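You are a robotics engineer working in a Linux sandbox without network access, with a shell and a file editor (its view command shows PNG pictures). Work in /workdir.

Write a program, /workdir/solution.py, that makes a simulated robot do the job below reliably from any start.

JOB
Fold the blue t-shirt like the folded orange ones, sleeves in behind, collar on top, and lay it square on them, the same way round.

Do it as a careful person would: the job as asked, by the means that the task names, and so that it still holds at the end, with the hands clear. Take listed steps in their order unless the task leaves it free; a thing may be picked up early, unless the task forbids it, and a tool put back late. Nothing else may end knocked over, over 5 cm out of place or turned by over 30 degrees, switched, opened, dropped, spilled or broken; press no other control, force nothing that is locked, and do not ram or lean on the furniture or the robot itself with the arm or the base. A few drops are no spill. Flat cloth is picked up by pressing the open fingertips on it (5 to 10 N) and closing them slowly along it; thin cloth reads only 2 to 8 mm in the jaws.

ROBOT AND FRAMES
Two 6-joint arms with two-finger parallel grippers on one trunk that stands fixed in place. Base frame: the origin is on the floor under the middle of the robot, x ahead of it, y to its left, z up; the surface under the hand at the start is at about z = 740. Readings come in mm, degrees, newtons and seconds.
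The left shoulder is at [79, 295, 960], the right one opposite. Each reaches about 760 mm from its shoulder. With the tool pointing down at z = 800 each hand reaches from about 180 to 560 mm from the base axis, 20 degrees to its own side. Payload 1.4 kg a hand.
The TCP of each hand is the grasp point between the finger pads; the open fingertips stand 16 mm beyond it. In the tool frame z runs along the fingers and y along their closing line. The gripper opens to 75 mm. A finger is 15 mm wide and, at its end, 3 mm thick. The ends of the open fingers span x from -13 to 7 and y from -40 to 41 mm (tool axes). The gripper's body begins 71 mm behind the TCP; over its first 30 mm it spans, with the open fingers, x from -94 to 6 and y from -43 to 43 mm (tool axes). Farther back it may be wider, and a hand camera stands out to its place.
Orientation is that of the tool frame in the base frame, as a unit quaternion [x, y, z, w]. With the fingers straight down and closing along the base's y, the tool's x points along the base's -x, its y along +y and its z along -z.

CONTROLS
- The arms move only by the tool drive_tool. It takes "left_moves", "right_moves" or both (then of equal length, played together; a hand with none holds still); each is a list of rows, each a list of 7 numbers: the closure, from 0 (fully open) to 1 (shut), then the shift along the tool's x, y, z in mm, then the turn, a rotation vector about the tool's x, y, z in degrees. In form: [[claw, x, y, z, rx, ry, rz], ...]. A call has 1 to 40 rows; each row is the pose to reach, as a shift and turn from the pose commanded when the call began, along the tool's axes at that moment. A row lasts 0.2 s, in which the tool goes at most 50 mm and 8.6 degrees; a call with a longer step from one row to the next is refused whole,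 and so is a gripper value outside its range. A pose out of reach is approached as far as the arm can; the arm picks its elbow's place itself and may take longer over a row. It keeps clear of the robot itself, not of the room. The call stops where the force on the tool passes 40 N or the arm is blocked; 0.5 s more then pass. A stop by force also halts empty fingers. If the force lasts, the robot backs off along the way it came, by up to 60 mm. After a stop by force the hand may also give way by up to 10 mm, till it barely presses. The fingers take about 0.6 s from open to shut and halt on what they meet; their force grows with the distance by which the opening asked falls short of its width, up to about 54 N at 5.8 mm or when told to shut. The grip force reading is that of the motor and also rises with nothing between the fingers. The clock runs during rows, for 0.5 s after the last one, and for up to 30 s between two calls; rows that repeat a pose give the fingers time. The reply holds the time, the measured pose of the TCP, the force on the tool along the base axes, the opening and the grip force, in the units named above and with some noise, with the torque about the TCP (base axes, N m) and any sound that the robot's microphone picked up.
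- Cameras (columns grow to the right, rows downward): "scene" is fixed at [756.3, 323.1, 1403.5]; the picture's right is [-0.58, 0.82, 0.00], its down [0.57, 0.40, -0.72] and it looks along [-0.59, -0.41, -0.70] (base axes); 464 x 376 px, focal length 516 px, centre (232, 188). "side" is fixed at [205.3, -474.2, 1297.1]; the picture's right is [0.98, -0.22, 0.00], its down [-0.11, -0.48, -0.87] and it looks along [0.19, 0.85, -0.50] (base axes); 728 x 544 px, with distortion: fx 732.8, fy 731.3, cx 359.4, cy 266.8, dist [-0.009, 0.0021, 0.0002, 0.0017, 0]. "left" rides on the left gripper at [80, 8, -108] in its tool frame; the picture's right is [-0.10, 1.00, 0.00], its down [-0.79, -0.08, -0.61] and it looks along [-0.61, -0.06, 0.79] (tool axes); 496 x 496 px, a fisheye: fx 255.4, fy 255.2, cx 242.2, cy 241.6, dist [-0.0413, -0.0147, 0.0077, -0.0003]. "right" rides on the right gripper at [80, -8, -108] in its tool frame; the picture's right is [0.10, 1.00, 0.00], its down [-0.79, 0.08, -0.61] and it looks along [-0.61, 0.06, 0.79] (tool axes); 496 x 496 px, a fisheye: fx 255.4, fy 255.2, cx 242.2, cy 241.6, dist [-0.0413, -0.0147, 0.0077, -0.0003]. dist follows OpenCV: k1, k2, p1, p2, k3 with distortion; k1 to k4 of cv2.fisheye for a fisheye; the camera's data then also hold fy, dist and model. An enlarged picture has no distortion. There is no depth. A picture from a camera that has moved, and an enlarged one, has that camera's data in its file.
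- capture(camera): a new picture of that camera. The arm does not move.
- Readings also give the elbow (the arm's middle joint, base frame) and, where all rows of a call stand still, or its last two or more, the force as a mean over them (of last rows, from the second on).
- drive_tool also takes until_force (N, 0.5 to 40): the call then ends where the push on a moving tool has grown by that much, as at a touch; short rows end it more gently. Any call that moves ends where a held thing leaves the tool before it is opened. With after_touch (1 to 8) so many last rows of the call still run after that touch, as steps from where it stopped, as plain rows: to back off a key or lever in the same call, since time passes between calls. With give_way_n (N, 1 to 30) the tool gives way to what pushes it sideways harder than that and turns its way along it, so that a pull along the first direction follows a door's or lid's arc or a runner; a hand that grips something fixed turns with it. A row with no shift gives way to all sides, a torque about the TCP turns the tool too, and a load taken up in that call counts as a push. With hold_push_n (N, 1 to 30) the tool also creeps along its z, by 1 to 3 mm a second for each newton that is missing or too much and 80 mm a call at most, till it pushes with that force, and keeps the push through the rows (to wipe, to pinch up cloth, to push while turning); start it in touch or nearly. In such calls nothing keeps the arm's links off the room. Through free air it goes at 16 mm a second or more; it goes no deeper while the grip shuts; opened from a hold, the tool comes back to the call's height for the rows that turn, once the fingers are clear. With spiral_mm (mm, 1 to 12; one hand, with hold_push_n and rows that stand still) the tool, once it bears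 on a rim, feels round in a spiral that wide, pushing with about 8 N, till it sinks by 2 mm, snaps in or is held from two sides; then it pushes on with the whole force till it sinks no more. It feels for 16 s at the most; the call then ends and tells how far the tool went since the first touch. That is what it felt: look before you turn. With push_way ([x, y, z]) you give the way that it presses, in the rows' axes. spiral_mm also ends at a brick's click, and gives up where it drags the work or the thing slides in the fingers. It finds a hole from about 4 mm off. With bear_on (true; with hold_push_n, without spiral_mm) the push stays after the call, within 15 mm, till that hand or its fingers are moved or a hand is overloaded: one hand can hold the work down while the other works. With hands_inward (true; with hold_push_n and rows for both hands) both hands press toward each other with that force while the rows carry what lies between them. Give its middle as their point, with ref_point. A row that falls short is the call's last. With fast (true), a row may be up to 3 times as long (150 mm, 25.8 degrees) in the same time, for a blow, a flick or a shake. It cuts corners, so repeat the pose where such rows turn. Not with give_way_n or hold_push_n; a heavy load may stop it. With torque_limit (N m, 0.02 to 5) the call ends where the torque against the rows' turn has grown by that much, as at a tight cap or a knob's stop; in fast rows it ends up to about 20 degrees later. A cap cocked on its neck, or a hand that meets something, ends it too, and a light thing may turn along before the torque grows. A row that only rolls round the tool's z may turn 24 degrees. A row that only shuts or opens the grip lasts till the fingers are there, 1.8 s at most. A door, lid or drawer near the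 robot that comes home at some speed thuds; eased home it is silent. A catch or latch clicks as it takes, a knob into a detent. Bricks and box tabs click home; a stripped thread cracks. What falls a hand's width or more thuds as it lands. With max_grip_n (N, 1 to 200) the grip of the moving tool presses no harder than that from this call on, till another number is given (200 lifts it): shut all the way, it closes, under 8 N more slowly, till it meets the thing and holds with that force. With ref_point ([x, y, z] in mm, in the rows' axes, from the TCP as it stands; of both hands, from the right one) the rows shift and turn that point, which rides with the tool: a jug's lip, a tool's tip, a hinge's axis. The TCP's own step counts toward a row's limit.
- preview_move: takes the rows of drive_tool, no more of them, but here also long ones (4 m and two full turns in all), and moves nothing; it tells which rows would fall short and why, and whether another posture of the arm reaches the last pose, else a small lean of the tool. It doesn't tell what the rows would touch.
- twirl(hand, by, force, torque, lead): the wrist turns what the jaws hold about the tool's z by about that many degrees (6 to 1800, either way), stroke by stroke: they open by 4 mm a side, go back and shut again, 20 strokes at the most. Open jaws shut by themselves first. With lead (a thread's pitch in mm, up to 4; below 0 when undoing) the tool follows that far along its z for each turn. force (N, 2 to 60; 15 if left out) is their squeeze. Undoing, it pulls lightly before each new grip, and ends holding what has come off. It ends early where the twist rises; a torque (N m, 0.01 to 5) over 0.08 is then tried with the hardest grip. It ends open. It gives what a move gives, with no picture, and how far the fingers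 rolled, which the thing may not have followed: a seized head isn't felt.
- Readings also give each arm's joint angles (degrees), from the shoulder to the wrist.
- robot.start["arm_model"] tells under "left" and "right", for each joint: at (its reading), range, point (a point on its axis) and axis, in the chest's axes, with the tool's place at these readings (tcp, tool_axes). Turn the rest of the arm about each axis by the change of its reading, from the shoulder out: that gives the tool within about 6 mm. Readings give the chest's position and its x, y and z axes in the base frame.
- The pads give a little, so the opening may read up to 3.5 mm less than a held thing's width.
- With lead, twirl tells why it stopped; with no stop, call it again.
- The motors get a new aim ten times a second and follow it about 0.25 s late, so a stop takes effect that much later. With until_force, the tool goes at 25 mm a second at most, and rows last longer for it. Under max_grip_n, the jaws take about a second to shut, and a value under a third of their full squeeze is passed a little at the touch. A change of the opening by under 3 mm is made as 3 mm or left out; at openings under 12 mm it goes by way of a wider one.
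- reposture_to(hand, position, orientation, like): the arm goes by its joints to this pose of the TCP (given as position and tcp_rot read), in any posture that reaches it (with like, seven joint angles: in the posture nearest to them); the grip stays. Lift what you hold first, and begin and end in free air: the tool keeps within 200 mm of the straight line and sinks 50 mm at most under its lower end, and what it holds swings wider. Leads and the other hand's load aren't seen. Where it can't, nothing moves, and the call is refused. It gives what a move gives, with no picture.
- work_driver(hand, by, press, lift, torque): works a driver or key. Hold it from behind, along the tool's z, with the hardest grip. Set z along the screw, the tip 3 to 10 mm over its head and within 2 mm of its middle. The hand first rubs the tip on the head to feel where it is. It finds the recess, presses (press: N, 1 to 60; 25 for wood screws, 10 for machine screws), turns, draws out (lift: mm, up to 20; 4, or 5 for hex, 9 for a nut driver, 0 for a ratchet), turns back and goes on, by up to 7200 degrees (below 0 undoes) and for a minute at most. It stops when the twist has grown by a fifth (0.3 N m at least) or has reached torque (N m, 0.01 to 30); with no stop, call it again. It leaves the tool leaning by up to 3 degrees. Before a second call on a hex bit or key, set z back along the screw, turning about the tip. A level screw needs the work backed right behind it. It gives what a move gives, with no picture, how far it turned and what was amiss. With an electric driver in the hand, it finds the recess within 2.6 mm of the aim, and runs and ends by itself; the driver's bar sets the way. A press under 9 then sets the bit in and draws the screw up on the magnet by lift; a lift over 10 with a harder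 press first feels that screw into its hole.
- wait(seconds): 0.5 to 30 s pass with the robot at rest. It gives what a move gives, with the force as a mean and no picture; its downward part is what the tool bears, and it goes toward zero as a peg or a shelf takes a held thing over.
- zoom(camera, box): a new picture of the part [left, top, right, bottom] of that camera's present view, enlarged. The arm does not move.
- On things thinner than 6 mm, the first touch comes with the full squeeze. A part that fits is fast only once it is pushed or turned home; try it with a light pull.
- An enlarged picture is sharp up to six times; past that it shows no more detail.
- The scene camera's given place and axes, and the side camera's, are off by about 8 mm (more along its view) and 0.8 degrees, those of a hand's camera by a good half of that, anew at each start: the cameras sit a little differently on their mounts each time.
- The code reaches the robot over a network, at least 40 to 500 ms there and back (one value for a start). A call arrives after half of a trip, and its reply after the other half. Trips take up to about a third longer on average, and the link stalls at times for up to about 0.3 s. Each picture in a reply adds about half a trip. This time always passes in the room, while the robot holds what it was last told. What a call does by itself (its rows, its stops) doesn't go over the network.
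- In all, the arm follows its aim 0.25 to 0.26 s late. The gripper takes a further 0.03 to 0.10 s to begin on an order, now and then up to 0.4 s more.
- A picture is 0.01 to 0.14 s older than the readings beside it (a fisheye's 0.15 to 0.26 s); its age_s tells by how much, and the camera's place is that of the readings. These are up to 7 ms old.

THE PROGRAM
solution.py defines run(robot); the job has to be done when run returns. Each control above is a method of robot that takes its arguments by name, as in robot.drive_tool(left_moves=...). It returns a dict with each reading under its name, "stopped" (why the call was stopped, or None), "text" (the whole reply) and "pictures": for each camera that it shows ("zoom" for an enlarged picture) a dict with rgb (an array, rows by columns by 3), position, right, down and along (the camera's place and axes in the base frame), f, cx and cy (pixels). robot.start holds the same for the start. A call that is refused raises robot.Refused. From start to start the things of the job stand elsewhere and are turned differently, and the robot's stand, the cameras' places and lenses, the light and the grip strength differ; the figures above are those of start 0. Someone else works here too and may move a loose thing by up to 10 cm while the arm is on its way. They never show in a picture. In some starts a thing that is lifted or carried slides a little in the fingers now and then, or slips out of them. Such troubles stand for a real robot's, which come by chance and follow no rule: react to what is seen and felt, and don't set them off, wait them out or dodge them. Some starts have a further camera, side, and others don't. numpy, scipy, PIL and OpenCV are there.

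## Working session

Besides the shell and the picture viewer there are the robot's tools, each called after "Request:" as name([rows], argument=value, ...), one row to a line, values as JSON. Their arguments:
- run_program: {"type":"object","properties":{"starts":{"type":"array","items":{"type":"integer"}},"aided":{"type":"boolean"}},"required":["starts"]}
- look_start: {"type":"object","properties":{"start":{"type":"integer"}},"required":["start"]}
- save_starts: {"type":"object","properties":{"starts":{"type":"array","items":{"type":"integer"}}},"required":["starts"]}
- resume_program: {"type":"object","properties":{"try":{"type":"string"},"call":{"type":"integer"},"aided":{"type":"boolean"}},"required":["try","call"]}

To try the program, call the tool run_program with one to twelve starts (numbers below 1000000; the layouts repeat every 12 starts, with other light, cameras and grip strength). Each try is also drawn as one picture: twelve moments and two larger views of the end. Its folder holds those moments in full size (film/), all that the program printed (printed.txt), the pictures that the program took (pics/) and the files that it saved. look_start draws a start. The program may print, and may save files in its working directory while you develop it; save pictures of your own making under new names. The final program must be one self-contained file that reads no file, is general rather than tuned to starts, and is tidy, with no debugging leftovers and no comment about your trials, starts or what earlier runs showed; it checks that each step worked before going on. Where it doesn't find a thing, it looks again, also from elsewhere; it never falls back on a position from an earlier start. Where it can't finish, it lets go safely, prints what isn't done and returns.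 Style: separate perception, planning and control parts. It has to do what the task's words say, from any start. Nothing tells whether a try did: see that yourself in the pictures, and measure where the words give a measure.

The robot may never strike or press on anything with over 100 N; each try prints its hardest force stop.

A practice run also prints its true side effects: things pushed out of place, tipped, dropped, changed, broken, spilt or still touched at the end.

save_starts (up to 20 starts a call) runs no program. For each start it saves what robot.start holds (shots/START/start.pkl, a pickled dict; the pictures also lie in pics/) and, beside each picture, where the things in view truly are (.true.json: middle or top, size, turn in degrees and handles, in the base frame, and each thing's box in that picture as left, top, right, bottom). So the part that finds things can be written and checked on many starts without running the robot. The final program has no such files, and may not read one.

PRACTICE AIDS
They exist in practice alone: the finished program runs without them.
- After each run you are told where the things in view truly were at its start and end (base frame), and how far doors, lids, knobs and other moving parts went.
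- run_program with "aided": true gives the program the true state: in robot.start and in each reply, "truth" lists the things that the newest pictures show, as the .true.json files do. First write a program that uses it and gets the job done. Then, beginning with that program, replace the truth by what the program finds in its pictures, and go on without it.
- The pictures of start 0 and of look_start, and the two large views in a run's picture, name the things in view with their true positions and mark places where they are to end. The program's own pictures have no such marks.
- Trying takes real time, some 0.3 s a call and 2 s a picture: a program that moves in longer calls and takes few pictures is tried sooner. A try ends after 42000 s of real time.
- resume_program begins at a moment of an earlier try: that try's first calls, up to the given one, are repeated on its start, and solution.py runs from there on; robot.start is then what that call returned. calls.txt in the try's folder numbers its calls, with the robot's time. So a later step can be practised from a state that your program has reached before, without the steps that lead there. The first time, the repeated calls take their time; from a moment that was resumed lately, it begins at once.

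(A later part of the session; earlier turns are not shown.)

View /tmp/m.png

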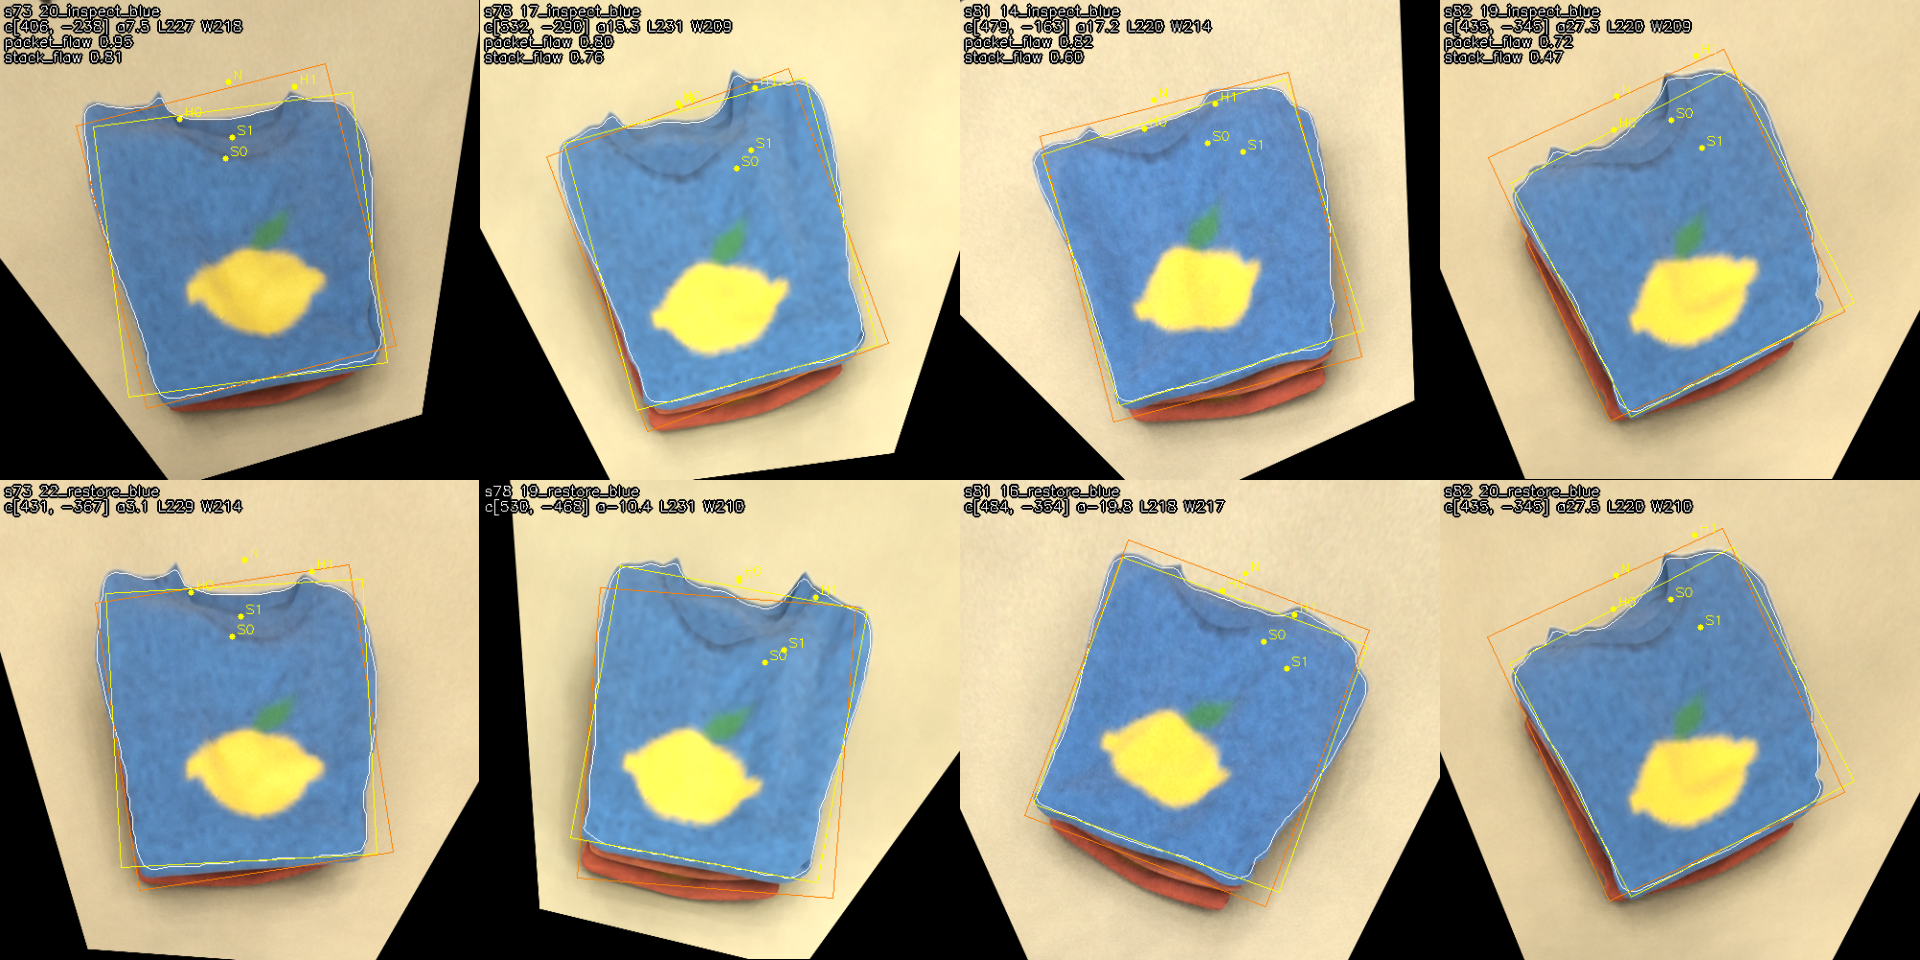

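```bash
cd /workdir; cat src/c_tshirt.py src/c_survey.py
```

```text
# The shirt spread out, in its own axes: u runs across it, v from the hem to the collar.
HEM_CORNER, ARMPIT, CUFF, SLEEVE_TIP = (170.0, 0.0), (177.0, 278.0), (219.0, 286.0), (262.0, 368.0)
SHOULDER, COLLAR_SIDE, NAPE, PRINT = (186.0, 427.0), (55.0, 478.0), (18.0, 464.0), (0.0, 307.0)
HALF_SHIRT = np.array([HEM_CORNER, ARMPIT, CUFF, SLEEVE_TIP, SHOULDER, COLLAR_SIDE, NAPE])
SHIRT = np.vstack([HALF_SHIRT, HALF_SHIRT[::-1] * [-1, 1]])
PRINT_AREA = 6700.0
SHIRT_MIDDLE = np.array([0.0, 240.0])


def filled(grid, *polygons):
    image = np.zeros(grid.shape, np.uint8)
    for polygon in polygons:
        cv2.fillPoly(image, [np.round(grid.to_cells(polygon) * 16).astype(np.int32)], 1, shift=4)
    return image > 0


@dataclass
class Spread:
    """The shirt lying flat, its middle at `origin` and its collar toward `angle`."""
    origin: np.ndarray
    angle: float
    score: float = 0.0

    @property
    def up(self):
        return heading(self.angle)

    @property
    def across(self):
        return -left_of(self.up)

    def on_table(self, own):
        return self.origin + (np.asarray(own, float) - SHIRT_MIDDLE) @ np.array([self.across, self.up])

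    def own(self, points):
        return SHIRT_MIDDLE + (points - self.origin) @ np.array([self.across, self.up]).T


@dataclass
class Laid:
    """How the shirt was last laid down: where the hands let go, how thick it was in them, and which way it trails."""
    ends: np.ndarray
    thicknesses: np.ndarray
    trail: np.ndarray

    @property
    def gap(self):
        return norm(self.ends[0] - self.ends[1])

    def depth(self, points):
        return (points - self.ends[0]) @ self.trail


SHIRT_GRID = Grid((-600, -400), (600, 900), CELL)


def fit_spread(survey, laid):
    """The flat shirt that covers the cloth and shares the most of its outline. Where the cloth was held, its outline
    tells little; where it hung lowest, nothing can be turned in. The printed front may have slid sideways."""
    def trust(points):
        return np.clip(laid.depth(points) / 90, 0.3, 1) if laid else np.ones(points.shape[:-1])

    shirt = Shape(SHIRT_GRID, filled(SHIRT_GRID, SHIRT))
    rim, outline = resample(SHIRT, 10.0), survey.outline[::3]
    field, stamp = Grid(survey.centre - 560, survey.centre + 560, 8.0), Grid((-340, -340), (348, 348), 8.0)
    distance = survey.shape.outside(field.points)
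    near = (trust(field.points) * np.exp(-(distance / 12) ** 2)).astype(np.float32)
    edge = (abs(distance) < 4).astype(np.float32)
    guesses = []
    for angle in range(0, 360, 5):
        beyond = shirt.outside(Spread(np.zeros(2), angle).own(stamp.points))
        gain = cv2.matchTemplate(near, (abs(beyond) < 4).astype(np.float32), cv2.TM_CCORR)
        loss = cv2.matchTemplate(edge, np.clip(beyond / 20 - 0.5, 0, 1.5).astype(np.float32), cv2.TM_CCORR)
        _, score, _, cell = cv2.minMaxLoc(gain - loss)
        guesses.append(Spread(field.to_world(cell) + 340, angle, score))
    scores = np.array([guess.score for guess in guesses])
    peaks = [g for g, top in zip(guesses, ndimage.maximum_filter1d(scores, 5, mode="wrap")) if g.score == top]

    def misses(x, weights):
        spread = Spread(x[:2], x[2])
        return weights * survey.shape.outside(spread.on_table(rim)), np.maximum(shirt.outside(spread.own(outline)), 0)

    fits = []
    for guess in sorted(peaks, key=lambda guess: -guess.score)[:10]:
        x = least_squares(lambda x: np.concatenate(misses(x, trust(guess.on_table(rim)) > 0.6)), np.r_[guess.origin, guess.angle],
                          loss="arctan", f_scale=9.0, x_scale=[4, 4, 1], max_nfev=20).x
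        spread = Spread(x[:2], x[2])
        off_rim, uncovered = misses(x, 1.0)
        spread.score = (10.0 * trust(spread.on_table(rim)) @ np.exp(-(off_rim / 9) ** 2)
                        - 12.0 * np.clip(uncovered / 20 - 0.5, 0, 1.5).sum())
        if laid:
            spread.score -= 2.0 * max(laid.depth(spread.on_table(SHIRT)).max() - laid.depth(outline).max() - 45, 0)
        if survey.print_area > 2000:
            spread.score -= 6.0 * np.clip(norm((spread.own(survey.print_centre) - PRINT) * [0.55, 1]) - 25, 0, 80)
        fits.append(spread)
    return max(fits, key=lambda spread: spread.score)


def top_edge(u):
    return np.interp(abs(u), *np.array([NAPE, COLLAR_SIDE, SHOULDER, SLEEVE_TIP]).T)


class Lie:
    """How the shirt lies: the flat shirt that fits it best, and where the cloth falls short of that."""

    def __init__(self, survey, laid):
        self.survey, self.spread = survey, fit_spread(survey, laid)
        self.trust = self.spread.score + np.interp(survey.area, [50e3, 110e3, 135e3], [-150, 0, 250])
        self.known = self.trust > 385

    def miss(self, own):
        """How far these points of the flat shirt lie outside the cloth."""
        return self.survey.shape.outside(self.spread.on_table(own))

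    def line(self, hem, top):
        """Where the line from u = `hem` on the hem to u = `top` on the top edge truly ends, and how far off."""
        ends = self.spread.on_table([(hem, 0.0), (top, top_edge(top))])
        way = unit(ends[1] - ends[0])
        found = ends[0] + self.survey.shape.stretch(ends[0], way)[:, None] * way
        return found, norm(found - ends)

    def hem_corner(self, side):
        """How far from the middle the cloth has its lowest corner on this side."""
        own = self.spread.own(self.survey.outline) * [side, 1]
        return own[np.argmax(own @ [1, -1.2]), 0]

    def wing(self, side):
        """The share of the sleeve and flank on this side that lies spread out."""
        wing = SHIRT_GRID.points[filled(SHIRT_GRID, SHIRT) & (side * SHIRT_GRID.points[..., 0] > 115)]
        return np.mean(self.miss(wing[::7]) < 5)

    def panel_flaw(self, low, high):
        """By how much the hem or the top edge is out of place between u = `low` and u = `high`."""
        u = np.linspace(low, high, 25)
        return max(np.percentile(abs(self.miss(np.c_[u, v])), 90) for v in (0 * u, top_edge(u)))


def strip_flaw(survey, strip):
    """How far the shirt with both sides folded in is from being straight and even; one is as much as will do."""
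    widths = np.array([np.ptp(survey.shape.stretch(strip.point(share * strip.length, 0), left_of(strip.along)))
                       for share in (-0.42, 0.0, 0.4)])
    return max(abs(strip.length - 467) / 38, *abs(widths - [198, 186, 190]) / [28, 16, 28],
               strip.outside(survey.outline).max() / 24, abs(strip.local(survey.print_centre)[1]) / 25)


def packet_flaw(survey, packet, pile):
    """Likewise for the folded shirt: its size against the pile's, what juts out or is missing, its print's place, creases."""
    size = np.ptp(survey.bounds(packet), axis=0)
    return max(*abs(size - [pile.length, pile.width]) / 22, packet.outside(survey.outline).max() / 15,
               (1 - survey.area / size.prod()) / 0.15, *abs(packet.local(survey.print_centre) - [-52, 0]) / 25,
               survey.crease_area(packet.point(packet.length / 2, 0)) / 400)


def stack_flaw(survey, pile):
    """Likewise for how the folded shirt's edges lie to those of the pile."""
    return abs(survey.bounds(pile) - np.outer([-0.5, 0.5], [pile.length, pile.width])).max() / 21


# ======================================================================================
# Perception: garments seen from above
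# ======================================================================================

CELL = 2.5
PILE_HEIGHT = 41.0
# Heights above the table between which a garment's edge is widest.
FLAT, FOLDED, PILED, STACKED = (5.0,), (6.0, 14.0), (12.0, 32.0), (PILE_HEIGHT + 6.0, PILE_HEIGHT + 14.0)
CROWN = 8.0  # by so much its top is higher than that


def resample(loop, step):
    """Points at even steps along a closed outline."""
    loop = np.vstack([loop, loop[:1]])
    length = np.r_[0.0, np.cumsum(norm(np.diff(loop, axis=0)))]
    places = np.linspace(0, length[-1], max(int(length[-1] / step), 8), endpoint=False)
    return np.stack([np.interp(places, length, loop[:, k]) for k in range(2)], 1)


def polygon_area(loop):
    return 0.5 * (left_of(loop) * np.roll(loop, -1, 0)).sum()


def shadow_lines(brightness, cloth):
    """Where the cloth on a map is clearly darker than the cloth around it."""
    def mean(radius):
        return (ndimage.gaussian_filter(np.log1p(brightness) * cloth, radius / CELL)
                / np.maximum(ndimage.gaussian_filter(1.0 * cloth, radius / CELL), 1e-3))

    return cloth & (mean(1.6) < mean(12.0) - 0.1)


class Shape:
    """A patch on a grid that tells how far any point lies outside it; negative inside."""

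    def __init__(self, grid, mask):
        self.grid = grid
        self.distance = grid.cell * np.where(mask, 0.5 - ndimage.distance_transform_edt(mask),
                                             ndimage.distance_transform_edt(~mask) - 0.5)

    def outside(self, points):
        cells = self.grid.to_cells(np.reshape(points, (-1, 2)))
        found = ndimage.map_coordinates(self.distance, cells.T[::-1], order=1, mode="nearest")
        return found.reshape(np.shape(points)[:-1])

    def stretch(self, point, way):
        """From where to where the line through `point` runs over the patch; nothing if it misses."""
        steps = np.arange(-650.0, 650.0)
        inside = steps[self.outside(point + steps[:, None] * way) < 0]
        return inside[[0, -1]] if len(inside) else np.zeros(2)


@dataclass
class Corner:
    """A place where the cloth's outline juts out."""
    tip: np.ndarray
    inward: np.ndarray
    sharpness: float


class Survey:
    """What several pictures together show of the garment of one colour."""

    def __init__(self, pictures, table, colour, heights):
        corners = table.corners()
        self.grid = grid = Grid(np.maximum(corners.min(0) - 60, [-250, -1100]),
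                                np.minimum(corners.max(0) + 60, [1100, 1100]), CELL)
        covered, bare, yellow = np.zeros((3, *grid.shape))
        self.shadows = []
        for picture in pictures:
            cloth = colour(picture)
            printed = picture.print_on(cloth)
            cloth = ndimage.binary_fill_holes(shrink(grow(picture.to_blurred_edge(cloth) | printed, 3), 3))
            hidden = grow(shrink((picture.robot() | picture.white()) & ~cloth, 2), 4)
            for height in heights:
                pixels = grid.pixels(picture, TABLE_Z + height)
                covered += sample(cloth, pixels) > 0.5
                bare += sample(~cloth & ~hidden, pixels) > 0.5
            pixels = grid.pixels(picture, TABLE_Z + heights[-1] + CROWN)
            yellow += sample(printed, pixels) > 0.5
            plain = sample(shrink(cloth, 2) & ~grow(printed, 3), pixels) > 0.9
            self.shadows.append(grid.points[shadow_lines(sample(picture.brightness, pixels), plain)])
        mask = (covered > 0) & (bare == 0) & (table.outside(grid.points) < (50 if heights == FLAT else 0))
        self._describe(ndimage.binary_fill_holes(largest_patch(grow(shrink(mask, 1), 1))), yellow > 0)
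        self.cut_off = (grow(self.mask, 2) & (covered + bare == 0)).sum() > 20

    def _describe(self, mask, yellow):
        self.mask, printed = mask, mask & yellow
        self.area, self.print_area = mask.sum() * CELL ** 2, printed.sum() * CELL ** 2
        self.print_centre = self.grid.points[printed].mean(0) if printed.any() else None
        self.found = self.area > 8000
        if self.found:
            outline = self.grid.to_world(outer_contour(mask))
            outline = resample(ndimage.gaussian_filter1d(outline, 1.0, axis=0, mode="wrap"), 4.0)
            self.outline = outline if polygon_area(outline) > 0 else outline[::-1]
            self.centre = self.grid.points[mask].mean(0)
            self.shape = Shape(self.grid, mask)

    @property
    def face_up(self):
        return self.print_area > 500

    def corners(self, span=10):
        ahead = unit(np.roll(self.outline, -span, 0) - self.outline)
        behind = unit(self.outline - np.roll(self.outline, span, 0))
        turn = np.degrees(np.arctan2((left_of(behind) * ahead).sum(1), (behind * ahead).sum(1)))
        peaks = (turn > 30) & (turn == ndimage.maximum_filter1d(turn, 2 * span - 3, mode="wrap"))
        return [Corner(self.outline[i], unit(ahead[i] - behind[i]), turn[i]) for i in np.nonzero(peaks)[0]]

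    def crease_area(self, seam):
        """The area of the dark lines well inside the outline and away from this seam, in the view that has least."""
        return CELL ** 2 * min(np.sum((self.shape.outside(dark) < -14) & (norm(dark - seam) > 75)) for dark in self.shadows)

    def box(self, up):
        """The rectangle that follows the outline most closely, its length running toward `up`."""
        rough = Rectangle.around(self.outline).facing(up)
        x = least_squares(lambda x: Rectangle(x[:2], *x[2:]).outside(self.outline),
                          np.r_[rough.centre, rough.angle, rough.length - 5, rough.width - 5],
                          loss="soft_l1", f_scale=3.0).x
        return Rectangle(x[:2], *x[2:])

    def frame(self, up):
        """That rectangle, drawn out to the tips of the collar."""
        box = self.box(up)
        low, high = -box.length / 2, box.local(self.outline)[:, 0].max()
        return Rectangle(box.point((low + high) / 2, 0), box.angle, high - low, box.width)

    def bounds(self, box):
        """How far the outline reaches in the axes of the box: backward and to the right, then ahead and to the left."""
        return np.percentile(box.local(self.outline), [1, 99], axis=0)
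```

```bash
cd /workdir; cat src/f_steps.py
```

```text
# ======================================================================================
# Planning: where to take hold of the shirt, and where to lay it
# ======================================================================================

# Distances of the two long folds from the shirt's middle. They are made narrow, as they spread while the shirt hangs.
HEM_FOLD, TOP_FOLD = 102.0, 97.0
FOLD_CREEP = 8.0  # a fold that is laid down comes to lie so far inside its pinches
SEAM, SLEEVE = 153.0, 200.0  # distances of other lines by which the shirt hangs straight
INSET = 20.0  # of a pinch from the cloth's edge
SIDE_INSET = 34.0  # of the pinches across the strip: they have to take the sides that are folded in
ACROSS_GAP = 120.0  # what that leaves between the hands
STACKING_COST = 1.5  # at most, for the pile to count as within reach of both hands
CROWDING_COST = 3.0  # at most, for it to count as out of the way


@dataclass
class Hold:
    """Two spots by which to hang the shirt."""
    kind: str
    cost: float
    spots: np.ndarray
    closings: tuple
    upright: float = 0.0  # how surely the first spot is on the hem and the second on the top edge above it
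    hang: float = 440.0
    body: np.ndarray = None  # in a lengthwise hold, the way from the held line to the shirt's middle
    slack: bool = True  # whether there may be cloth to pull out between the spots

    @property
    def lengthwise(self):
        return self.body is not None

    @property
    def width(self):
        return NARROW if self.lengthwise else WIDE


def lengthwise_holds(lie):
    """Along a fold line or a side seam: hung from these, the rest of the shirt falls straight. A shirt that has to
    be turned over is held near its seam, since what is outside the hands falls over its front."""
    fold = (HEM_FOLD + FOLD_CREEP, TOP_FOLD + FOLD_CREEP)
    lines = [(side, hem, top) for side in (1, -1) for hem in (fold[0], SEAM, max(lie.hem_corner(side) - INSET, 60))
             for top in (fold[1], SEAM, SLEEVE)]
    for side, hem, top in lines:
        ends, misses = lie.line(side * hem, side * top)
        way, on_fold = unit(ends[1] - ends[0]), (hem, top) == fold
        if norm(ends[1] - ends[0]) > 280:
            cost = 1.5 * (not on_fold if lie.survey.face_up else top < SEAM) + 0.7 * (top == SLEEVE) + abs(top - hem) / 120
            cost += (np.maximum(misses - 8, 0) / [12 if on_fold else 45, 18]).sum()
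            cost += 4.5 * (1 - lie.wing(side)) + max(650 - lie.trust, 0) / 150
            yield Hold("fold" if on_fold else "seam", cost, ends + np.outer([INSET, -INSET], way), (bearing(way) + 90,) * 2,
                       1.0, SLEEVE_TIP[0] + (hem + 3 * top) / 4 - 22, -side * lie.spread.across, misses.max() > 15 or not on_fold)


def corner_worths(corners, laid):
    """How likely each corner of the outline is one of the shirt's own: it is sharp and thin, or it hung lowest."""
    worths = np.clip((np.array([corner.sharpness for corner in corners]) - 50) / 90, 0, 1)
    if laid:
        tips = np.array([corner.tip for corner in corners])
        for end, thickness in zip(laid.ends, laid.thicknesses):
            worths += (norm(tips - end) < 80) * np.interp(thickness, [4.0, 6.0], [0.2, -0.3])
        worths = np.maximum(worths, 1.3 * (laid.depth(tips) / max(laid.depth(tips).max(), 120)) ** 4)
    return worths


def corner_roles(lie, laid, tips):
    """How surely each tip is a corner of the hem, how surely a sleeve, and on which side of the shirt it is. Between
    hands wide apart either the whole hem hangs down from the sleeves, or one sleeve does, far from the other."""
    if laid and laid.gap > 440 and lie.spread.score < 560:
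        depths, sides = laid.depth(tips), (tips - np.mean(laid.ends, 0)) @ left_of(laid.trail)
        lowest, held = 1.0 * (depths > 0.88 * depths.max()), 1.0 * (norm(tips[:, None] - laid.ends).min(1) < 80)
        if np.ptp(sides[lowest > 0]) > 270:
            return lowest, held, sides
        return 0 * lowest, (depths == depths.max()) + held * (sides * sides[depths.argmax()] < 0), sides
    own = lie.spread.own(tips)
    hems, sleeves = (lie.known * np.clip(1.4 - norm(np.c_[abs(own[:, 0]), own[:, 1]] - point) / reach, 0, 1)
                     for point, reach in ((HEM_CORNER, 80), (SLEEVE_TIP, 130)))
    return hems, sleeves, own[:, 0]


def outline_holds(lie, laid):
    """By two corners of the outline with little cloth beyond their line; best are a corner of the hem and the tip of
    the sleeve above it, next best both sleeves."""
    corners, cloth = lie.survey.corners(), lie.survey.grid.points[lie.survey.mask][::9]
    tips, worths = np.array([corner.tip for corner in corners]), corner_worths(corners, laid)
    hems, sleeves, sides = corner_roles(lie, laid, tips)
    by_sleeves = np.interp(lie.survey.area, [112e3, 124e3], [-1.0, 0.8])
    for i, j in itertools.combinations(np.argsort(sleeves - hems), 2):
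        apart, flank = norm(tips[i] - tips[j]), (sides[i] * sides[j] > 0) * hems[i] * sleeves[j]
        beyond = 0.5 - abs(np.mean((cloth - tips[i]) @ left_of(tips[j] - tips[i]) > 0) - 0.5)
        cost = (np.interp(apart, [130, 330, 400, 600], [8.3, 7.0, 7.0, 7.4]) - worths[i] - worths[j] - 2.2 * flank
                + np.interp(sleeves[i] * sleeves[j], [0, 1], [3 * beyond, by_sleeves]) + 0.3 * hems[i] * hems[j])
        if apart > 130:
            yield Hold("outline", cost, np.array([corners[k].tip + 26 * corners[k].inward for k in (i, j)]),
                       tuple(bearing(corners[k].inward) + 90 for k in (i, j)), flank)


def possible_holds(lie, laid):
    """All holds; those along the edge that was held last, which has not been shaken out, cost more."""
    holds = [*outline_holds(lie, laid), *(lengthwise_holds(lie) if lie.known else ())]
    return [replace(hold, cost=hold.cost + 1.8 * bool(laid and laid.depth(hold.spots).max() < 90)) for hold in holds]


def second_fold(lie, tolerance):
    """The spots and the way to the body for the second long fold, if the first is made and the rest lies well."""
    if not (lie.known and lie.survey.face_up):
        return None
    side, heights = max((1, -1), key=lie.wing), np.linspace(40, 400, 10)
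    edge = np.array([lie.survey.shape.stretch(lie.spread.on_table((0, v)), -side * lie.spread.across)[1] for v in heights])
    line = np.polyfit(heights, edge, 1)
    hem, top = np.polyval(line, [0, top_edge(TOP_FOLD)])
    ends, misses = lie.line(side * (2 * HEM_FOLD - hem), side * (2 * TOP_FOLD - top))
    flaws = [abs(edge - np.polyval(line, heights)).max() / 14, abs(hem - HEM_FOLD) / 24, abs(top - TOP_FOLD) / 16,
             lie.panel_flaw(-side * 75, side * 115) / 18, misses.max() / 22, (1 - lie.wing(side)) / 0.35,
             (PRINT_AREA - lie.survey.print_area) / 1800]
    print('flaws', np.round(flaws, 2), round(hem), round(top))  # DEV
    if max(flaws) > tolerance:
        return None
    return ends + np.outer([INSET, -INSET], unit(ends[1] - ends[0])), -side * lie.spread.across


def cross_section(survey, box, along):
    """The span from edge to edge of the garment, `along` from its box's middle."""
    right, left = np.median([survey.shape.stretch(box.point(along + step, 0), left_of(box.along)) for step in (0, 15, 30)], 0)
    return Span(box.point(along, (right + left) / 2), box.angle, left - right)


def across_pinch(space, span, scoop=False):
    """The cost and the poses of pinching there, the hands facing each other and a little ahead. To scoop up a fold,
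    they slide onto it."""
    spots, sides = [span.place(hand) for hand in HANDS], np.array([1.0, -1.0])
    if space.calibration.table.outside(spots).max() > -20:
        return np.inf, None
    if scoop:
        return space.together(spots, span.angle + 15 * sides, 10, span.angle - 75 * sides, GRIP * heading(span.angle), (20, 20))
    return space.together(spots, span.angle + 5 * sides, 15, tilts=(20, 20))


def halving_toes(held):
    """Hung by its middle, the strip flares toward the collar. A skew pinch narrows one half and widens the other."""
    return np.interp(held.skews, [-10, 0, 20], [32, 24, 18])


def stacking_toes(held, flare):
    """Hung by its fold, the shirt flares more than it did; here a skew pinch narrows both halves."""
    return np.clip(15 + flare / 2 - held.skews, 0, 30)


def overreach(spans, ahead):
    """The cost of holding cloth aloft so far ahead of the spans: a stretched arm cannot turn its fingers inward."""
    return sum(np.maximum(norm(spans.place(hand, ahead) - shoulder(hand)[:2]) - 660, 0) / 55 for hand in HANDS) ** 2


def swept(spans, trail, hang):
    """The part of the table that the cloth and the fingers pass over in a lay."""
    return Rectangle(spans.moved(trail * (hang / 2 - 35)).middle, spans.angle, hang + 70, spans.gap + 50)


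def trailed(way, pull, distance, box):
    """Which way a garment's edge leads once it has been drawn so far in the direction `pull`."""
    arm = box.length / 2 - GRIP / 2
    pivot = arm + (box.length ** 2 + box.width ** 2) / (13 * arm)
    return pull + 2 * np.degrees(np.arctan(np.tan(np.radians(wrap(way - pull)) / 2) * np.exp(-distance / pivot)))


@dataclass
class Lay:
    """Where the hands end when they lay the cloth, and how far ahead of that they begin."""
    span: Span
    travel: float
    cost: float


@dataclass
class Tow:
    """One hand's pinch on an edge, and the stops through which it draws it."""
    hand: str
    pose: np.ndarray
    stops: list


class Planner:
    """Chooses poses and places so that each step is in reach and leaves the next one in reach."""

    def __init__(self, space, pile_home):
        self.space, self.table, self.pile_home = space, space.calibration.table, pile_home
        self.mover = PileMover(space.calibration)
        self.reach = functools.partial(holding_reach, space.calibration)
        self._halving_cost = functools.lru_cache(None)(self._halving_cost)

    def home(self):
        """A good place to lay the shirt, however it is held."""
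        return self.lay(Hold("any", 0.0, None, None), 400.0, 1)

    def collar_bias(self):
        """By how much the first long fold is harder with the collar in the left hand than in the right."""
        fold = Hold("fold", 0.0, None, None, 1.0, SLEEVE_TIP[0] + TOP_FOLD - 15, np.zeros(2))
        left, right = (np.mean([min(self.lay(fold, 425.0, trail, hand).cost, 8) for trail in (1, -1)]) for hand in HANDS)
        return np.clip(left - right, -1.4, 1.4)

    @staticmethod
    def _spans(gap, turns, step):
        angle, x, y = (a.ravel() for a in np.meshgrid(turns, np.arange(80.0, 720, step), np.arange(-640.0, 641, step)))
        return Span(np.c_[x, y], angle, gap)

    def _lay_costs(self, spans, trail, hang, yaws):
        """For each span, the cost and the travel of laying there; `yaws` gives a hand's choice of yaws at a place."""
        def cost(height, ahead):
            return sum(self.reach(hand, height).cost(place, *yaws(hand, place))
                       for hand in HANDS for place in [spans.place(hand, trail * ahead)])

        travels = hang + np.array([25.0, 0, -25, -55, -90, -130])
        starts = np.array([cost(50 * round(hang / 50 + 0.4), travel) + (max(hang + 25 - travel, 0) / 55) ** 2 for travel in travels])
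        cloth = Rectangle(spans.moved(trail * 0.37 * hang).middle, spans.angle, 0.84 * hang, spans.gap + 30)
        costs = cost(12, 0) + cost(12, -55) + starts.min(0) + overhang(self.table, cloth.corners()).sum(0)
        if self.space.pile:
            costs += crowding(swept(spans, trail, hang), self.space.pile)
        return costs, trail * travels[starts.argmin(0)]

    def _pinch_costs(self, spans, *closings):
        return sum(self.reach(hand, 0).cost(place, *(closing + turn for closing in closings for turn in (90, -90)))
                   + 4 * overhang(self.table, place, 25) for hand in HANDS for place in [spans.place(hand)])

    def lay(self, hold, gap, trail, collar=None):
        """Where to lay the held shirt; with `collar`, the hand at that end, this makes the first long fold."""
        spans = self._spans(gap, np.arange(-60.0, 61, 5), 20)
        if hold.lengthwise:
            costs, travels = self._lay_costs(spans, trail, hold.hang, lambda *_: (spans.angle + 90, spans.angle - 90))
            beyond = hold.hang - SLEEVE_TIP[0] + TOP_FOLD - (15 if collar else 0)
            costs += self._pinch_costs(spans.moved(trail * beyond, 425 - gap), spans.angle)
        else:
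            costs, travels = self._lay_costs(spans, trail, hold.hang, lambda hand, place: [outward(hand, place)])
            costs += 0.3 * self._pinch_costs(spans.moved(trail * 300, 400 - gap), *(spans.angle + np.c_[[0, 45, 90, 135]]))
        if collar:
            middles, ups = spans.moved(trail * (TOP_FOLD - GRIP)).middle, spans.angle + 90 * SIDE[collar]
            index, cost = cheapest(costs, lambda i: min(self.halving_cost(middles[i], ups[i]), 7.0), 1500)
        else:
            index, cost = costs.argmin(), costs.min()
        return Lay(spans.pick(index), travels[index], cost)

    def spreading(self, lie, holds, start):
        """The first of these holds that is in reach: it, the poses that pinch it, its lay, and the hand at the collar
        if this makes the first long fold."""
        def bias(hold):
            collar = min(HANDS, key=lambda hand: norm(hold.spots - [shoulder(OTHER[hand])[:2], shoulder(hand)[:2]]).max())
            return hold.upright * abs(unit(hold.spots[1] - hold.spots[0])[0]) * SIDE[collar] * self.collar_bias / 2

        for hold in sorted(holds, key=lambda hold: hold.cost + bias(hold)):
            for cost, poses, lay, collar in sorted(self._ways_to_hold(hold, lie.survey.face_up), key=lambda way: way[0]):
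                route = Route(self.space, start)
                add_pinch(route, poses, hold.width)
                add_lift(route, 80)
                add_carry(route, lay.span.moved(0.45 * lay.travel), hold.hang + 70, QUICK)
                add_lay(route, lay.span, lay.travel, hold.hang, 12)
                if route.possible():
                    return hold, poses, lay, collar
        return None

    def widened(self, lay, hold, gap, collar, start):
        """The lay anew for a shirt that has been pulled out to `gap`; a slacker one if the arms have no room for that."""
        for gap in np.linspace(gap, lay.span.gap, 4):
            found = self.lay(hold, gap, np.sign(lay.travel), collar)
            found.span = replace(found.span, yaws=lay.span.yaws, limit=lay.span.limit)
            route = Route(self.space, start)
            add_lay(route, found.span, found.travel, hold.hang, 8)
            if route.possible():
                return found
        return lay

    def fetching(self, survey):
        """The hand that best reaches a corner of the outline, and its pose there."""
        options = [(cost - corner.sharpness / 60, hand, pose) for corner in survey.corners() for hand in HANDS
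                   for stance in [self.space.stance(hand, corner.tip + 32 * corner.inward, bearing(corner.inward) + 90, 60)]
                   for cost, pose in zip(stance.costs[:1], stance.poses)]
        if not options:
            raise Unreachable("the shirt is out of reach")
        return min(options, key=lambda option: option[0])[1:]

    def _ways_to_hold(self, hold, face_up):
        play = {"fold": 20, "seam": 40, "outline": 60}[hold.kind]
        for order in ([0, 1], [1, 0]):
            spots, closings = hold.spots[order], np.array(hold.closings)[order]
            span = Span.between(*spots)
            if abs(wrap(span.angle)) > 125 or not self.space.together(spots, closings, play)[1]:
                continue
            trail, collar = 1, None
            if hold.lengthwise:
                trail = np.sign(hold.body @ heading(span.angle)) * (1 if face_up else -1)
                collar = HANDS[order.index(1)] if hold.kind == "fold" and face_up else None
            lay = self.lay(hold, max(span.gap + 8, 400), trail, collar)
            turn = wrap(lay.span.angle - span.angle)
            wishes = [outward(hand, lay.span.place(hand, min(lay.travel / 2, 0))) for hand in HANDS]
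            if hold.lengthwise:
                wishes = [wish + wrap(lay.span.angle + 90 - wish, 180) for wish in wishes]
            cost, poses = self.space.together(spots, closings, play, np.array(wishes) - turn)
            if poses:
                limit = 105 if hold.lengthwise else np.interp(span.gap, [150, 250], [25, 50])
                lay.span = replace(lay.span, gap=span.gap + 8, yaws=Span.held_by(poses).yaws, limit=limit)
                cost += hold.upright * self.collar_bias * order[0]
                yield cost + lay.cost + abs(turn) / 90, poses, lay, collar

    def tucking(self, spots, body):
        """The poses that pinch the second long fold, and which way of their span the body lies."""
        ways = [self.space.together(spots[order] + GRIP * body, [bearing(body)] * 2, 20, slide=GRIP * body)
                for order in ([0, 1], [1, 0]) if abs(wrap(Span.between(*spots[order]).angle)) < 110]
        _, poses = min(ways, key=lambda way: way[0])
        if not poses:
            raise Unreachable("the second long fold is out of reach")
        return poses, np.sign(body @ heading(Span.held_by(poses).angle))

    def halving_cost(self, middle, up):
        """The cost of pinching across a strip at `middle`, with some room for it lying a little elsewhere."""
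        return max(self._halving_cost(*np.round((middle + off * heading(up + 90)) / 20).astype(int).tolist(), round(wrap(up) / 5))
                   for off in (-12, 12))

    def _halving_cost(self, x, y, up):
        return across_pinch(self.space, Span(20.0 * np.array([x, y]), 5.0 * up, ACROSS_GAP - 8))[0]

    def halving(self, span, width, start):
        """The poses that pinch across the strip at this span, and its lay; nothing if that is out of reach."""
        _, poses = across_pinch(self.space, span)
        if not poses:
            return None
        lay = self.packet_lay(Span.held_by(poses), width)
        route = Route(self.space, start)
        add_pinch(route, poses, WIDE)
        add_halving(route, lay)
        return (poses, lay) if route.possible() else None

    def packet_lay(self, held, width):
        """Where to lay the shirt that hangs by its middle, so that both hands can take it to the pile from there."""
        spans = self._spans(held.gap + TAUT, np.arange(-100.0, 101, 5), 20)
        spans = replace(spans, yaws=held.yaws, tilts=held.tilts, toes=halving_toes(held))
        yaws = dict(zip(HANDS, held.yaws))
        costs, travels = self._lay_costs(spans, 1, HALF_HANG, lambda hand, place: [
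            natural_yaw(hand, place, spans.angle + yaws[hand], spans.limit)])
        for hand in HANDS:
            off = wrap(spans.angle + yaws[hand] - outward(hand, spans.place(hand)))
            costs += (np.maximum(abs(off) - spans.limit, 0) / 25) ** 2
        costs += overreach(spans, travels)
        packets = Rectangle(spans.moved(HALF_HANG - FOLDED_LENGTH / 2).middle, spans.angle, FOLDED_LENGTH, width)
        near = np.nonzero(costs < costs.min() + 8)[0]
        folds = spans.pick(near)
        crowded = Space(self.space.calibration, replace(self.berth, length=self.berth.length + 40, width=self.berth.width + 40))
        costs = (costs[near] + np.minimum(self._inward_cost(folds, 0, 10, -GRIP - 15), 8)
                 + (wrap(folds.angle - self.berth.angle) / 60) ** 2 + crowding(packets.pick(near), self.berth, 50))

        def tightness(index):
            poses = folds.pick(index).poses(self.space, 15)
            pickup, _ = across_pinch(crowded, replace(folds.pick(index).moved(-5), gap=held.gap), scoop=True)
            return max(8 - self.space.margins(np.array([poses[hand] for hand in HANDS])).min(), 0) ** 2 / 16 + min(pickup, 8)

        index, cost = cheapest(costs, tightness, 400)
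        return Lay(folds.pick(index), travels[near[index]], cost)

    def _hitch_cost(self, hand, hitch, way):
        return np.maximum(*(self.reach(hand, 0).cost(hitch + out * heading(way), way + 90, way - 90) for out in (0, GRIP)))

    def _inward_cost(self, spans, height, *aheads):
        """The cost of both hands standing at the spans, and ahead of them, with their fingers sloping toward each other."""
        return sum(np.max([self.reach(hand, height).cost(spans.place(hand, ahead), spans.angle - 90 * SIDE[hand],
                                                   spans.angle - 70 * SIDE[hand]) for ahead in aheads], 0) for hand in HANDS)

    def stacking_cost(self, piles):
        """The cost of laying the folded shirt on a pile that stands there."""
        spans = Span(piles.point(FOLDED_LENGTH / 2 - HALF_HANG, 0), piles.angle, ACROSS_GAP + TAUT)
        return np.sqrt(overreach(spans, HALF_HANG)) + np.minimum(
            self._inward_cost(spans, PILE_HEIGHT + 15, 0, -NARROW)
            + self._inward_cost(spans, PILE_HEIGHT + HALF_HANG + 25, HALF_HANG + 5), 5)

    def _shoves(self, goal_cost, garment):
        """The pushes that leave the pile well placed, and where it can be pushed home from."""
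        def way_back(end):
            cost = self.mover.homing(end, self.pile_home, depth=1)[0]
            return 0.6 * max((cost if cost < 7 else self.mover.homing(end, self.pile_home)[0]) - 4, 0)

        return self.mover.plan(self.space.pile, goal_cost, garment, extra=way_back)[1]

    def clearing(self, garment):
        """The pushes that take the pile from where the shirt is best spread, if it is much in the way."""
        free = Planner(Space(self.space.calibration), None).home
        if self.home.cost < free.cost + CROWDING_COST:
            return []
        return self._shoves(lambda piles: np.minimum(crowding(piles, swept(free.span, 1, free.travel), 0), 40), garment)

    def berthing(self, garment=None):
        """The pushes to where both hands reach over the pile, even if it ends a little off."""
        def cost(piles):
            return 2 * sum(self.stacking_cost(replace(piles, centre=piles.point(8, 8 * side), angle=piles.angle + 5 * side))
                           for side in (1, -1))

        return self._shoves(cost, garment) if self.stacking_cost(self.space.pile) > STACKING_COST else []

    def berth(self):
        """Where the pile will stand once both hands reach over it; the far end of their reach is left for the shirt."""
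        pile, spans = self.space.pile, self._spans(0.0, np.arange(-60.0, 61, 15), 20)
        packets = Rectangle(spans.middle, spans.angle, pile.length + 40, pile.width + 40)
        costs = (self.stacking_cost(packets) + 2 * overhang(self.table, packets.corners(), -15).sum(0) + crowding(packets, pile)
                 - norm(packets.centre - pile.centre) / 300)
        shoves = self.berthing(packets.pick(costs.argmin()))
        return shoves[-1].goal if shoves else self.space.pile

    def stacking(self, fold):
        """The poses that pinch the folded shirt at this fold."""
        _, poses = across_pinch(self.space, fold, scoop=True)
        if not poses:
            raise Unreachable("the folded shirt is out of reach")
        return poses

    def pile_lay(self, packet, held):
        """The lay that brings the shirt, pinched at this span, square onto the pile; and how far it hangs."""
        pile, along = self.space.pile, packet.local(held.middle)[0]
        span = replace(held, middle=pile.point(along + 5, 0), angle=pile.angle, floor=PILE_HEIGHT)
        hang = packet.length / 2 - along
        return Lay(span.moved(wider=TAUT), hang + 5, 0.0), hang

    def haul(self, garment, edges, next_cost):
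        """The straight tow along the table, by one of these edges, that leaves the garment best for the next step."""
        options = []
        for turn in edges:
            box = leading_with(garment, turn)
            arm = box.length / 2 - GRIP
            hitch = box.point(arm, 0)
            off, distance = (a.ravel() for a in np.meshgrid(np.arange(-90.0, 91, 7.5), np.arange(30.0, 451, 30)))
            costs = distance / 300 + (off / 60) ** 2
            for share in (0.5, 1.0):
                end = hitch + share * distance[:, None] * heading(box.angle + off)
                way = trailed(box.angle, box.angle + off, share * distance, box)
                moved = Rectangle(end - arm * heading(way), way, box.length, box.width)
                costs += crowding(moved, self.space.pile) / 2 + overhang(self.table, moved.corners(), -40).sum(0) / 4
            costs += np.maximum(35 - self.space.pile.outside(end + 70 * heading(way)), 0) / 6
            for hand in HANDS:
                reach = (self._hitch_cost(hand, hitch[None], box.angle)
                         + self.reach(hand, 12).cost(end + 55 * heading(way), *(way + np.array([[60], [90], [120], [-60], [-90], [-120]]))))
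                index, cost = cheapest(costs + reach, lambda i: next_cost(leading_with(moved.pick(i), -turn)))
                options.append((cost, hand, hitch, box.angle, off[index], distance[index], box))
        cost, hand, hitch, way, off, distance, box = min(options, key=lambda option: option[0])
        if cost == np.inf:
            raise Unreachable("the shirt cannot be drawn to where both hands reach it")
        return self._tow(hand, [(hitch + run * heading(way + off), 16.0, trailed(way, way + off, run, box))
                                for run in distance * np.array([0, 0.1, 0.4, 0.7, 1])])

    def _tow(self, hand, stops):
        (hitch, _, way), (end, _, last_way) = stops[0], stops[-1]
        wish = outward(hand, (hitch + end) / 2) - wrap(last_way - way) / 2
        stance = self.space.stance(hand, hitch, way, 20, wish + wrap(way + 90 - wish, 180), -GRIP * heading(way))
        if not len(stance.costs):
            raise Unreachable("the edge of the shirt is out of reach")
        return Tow(hand, stance.poses[0], stops)
```

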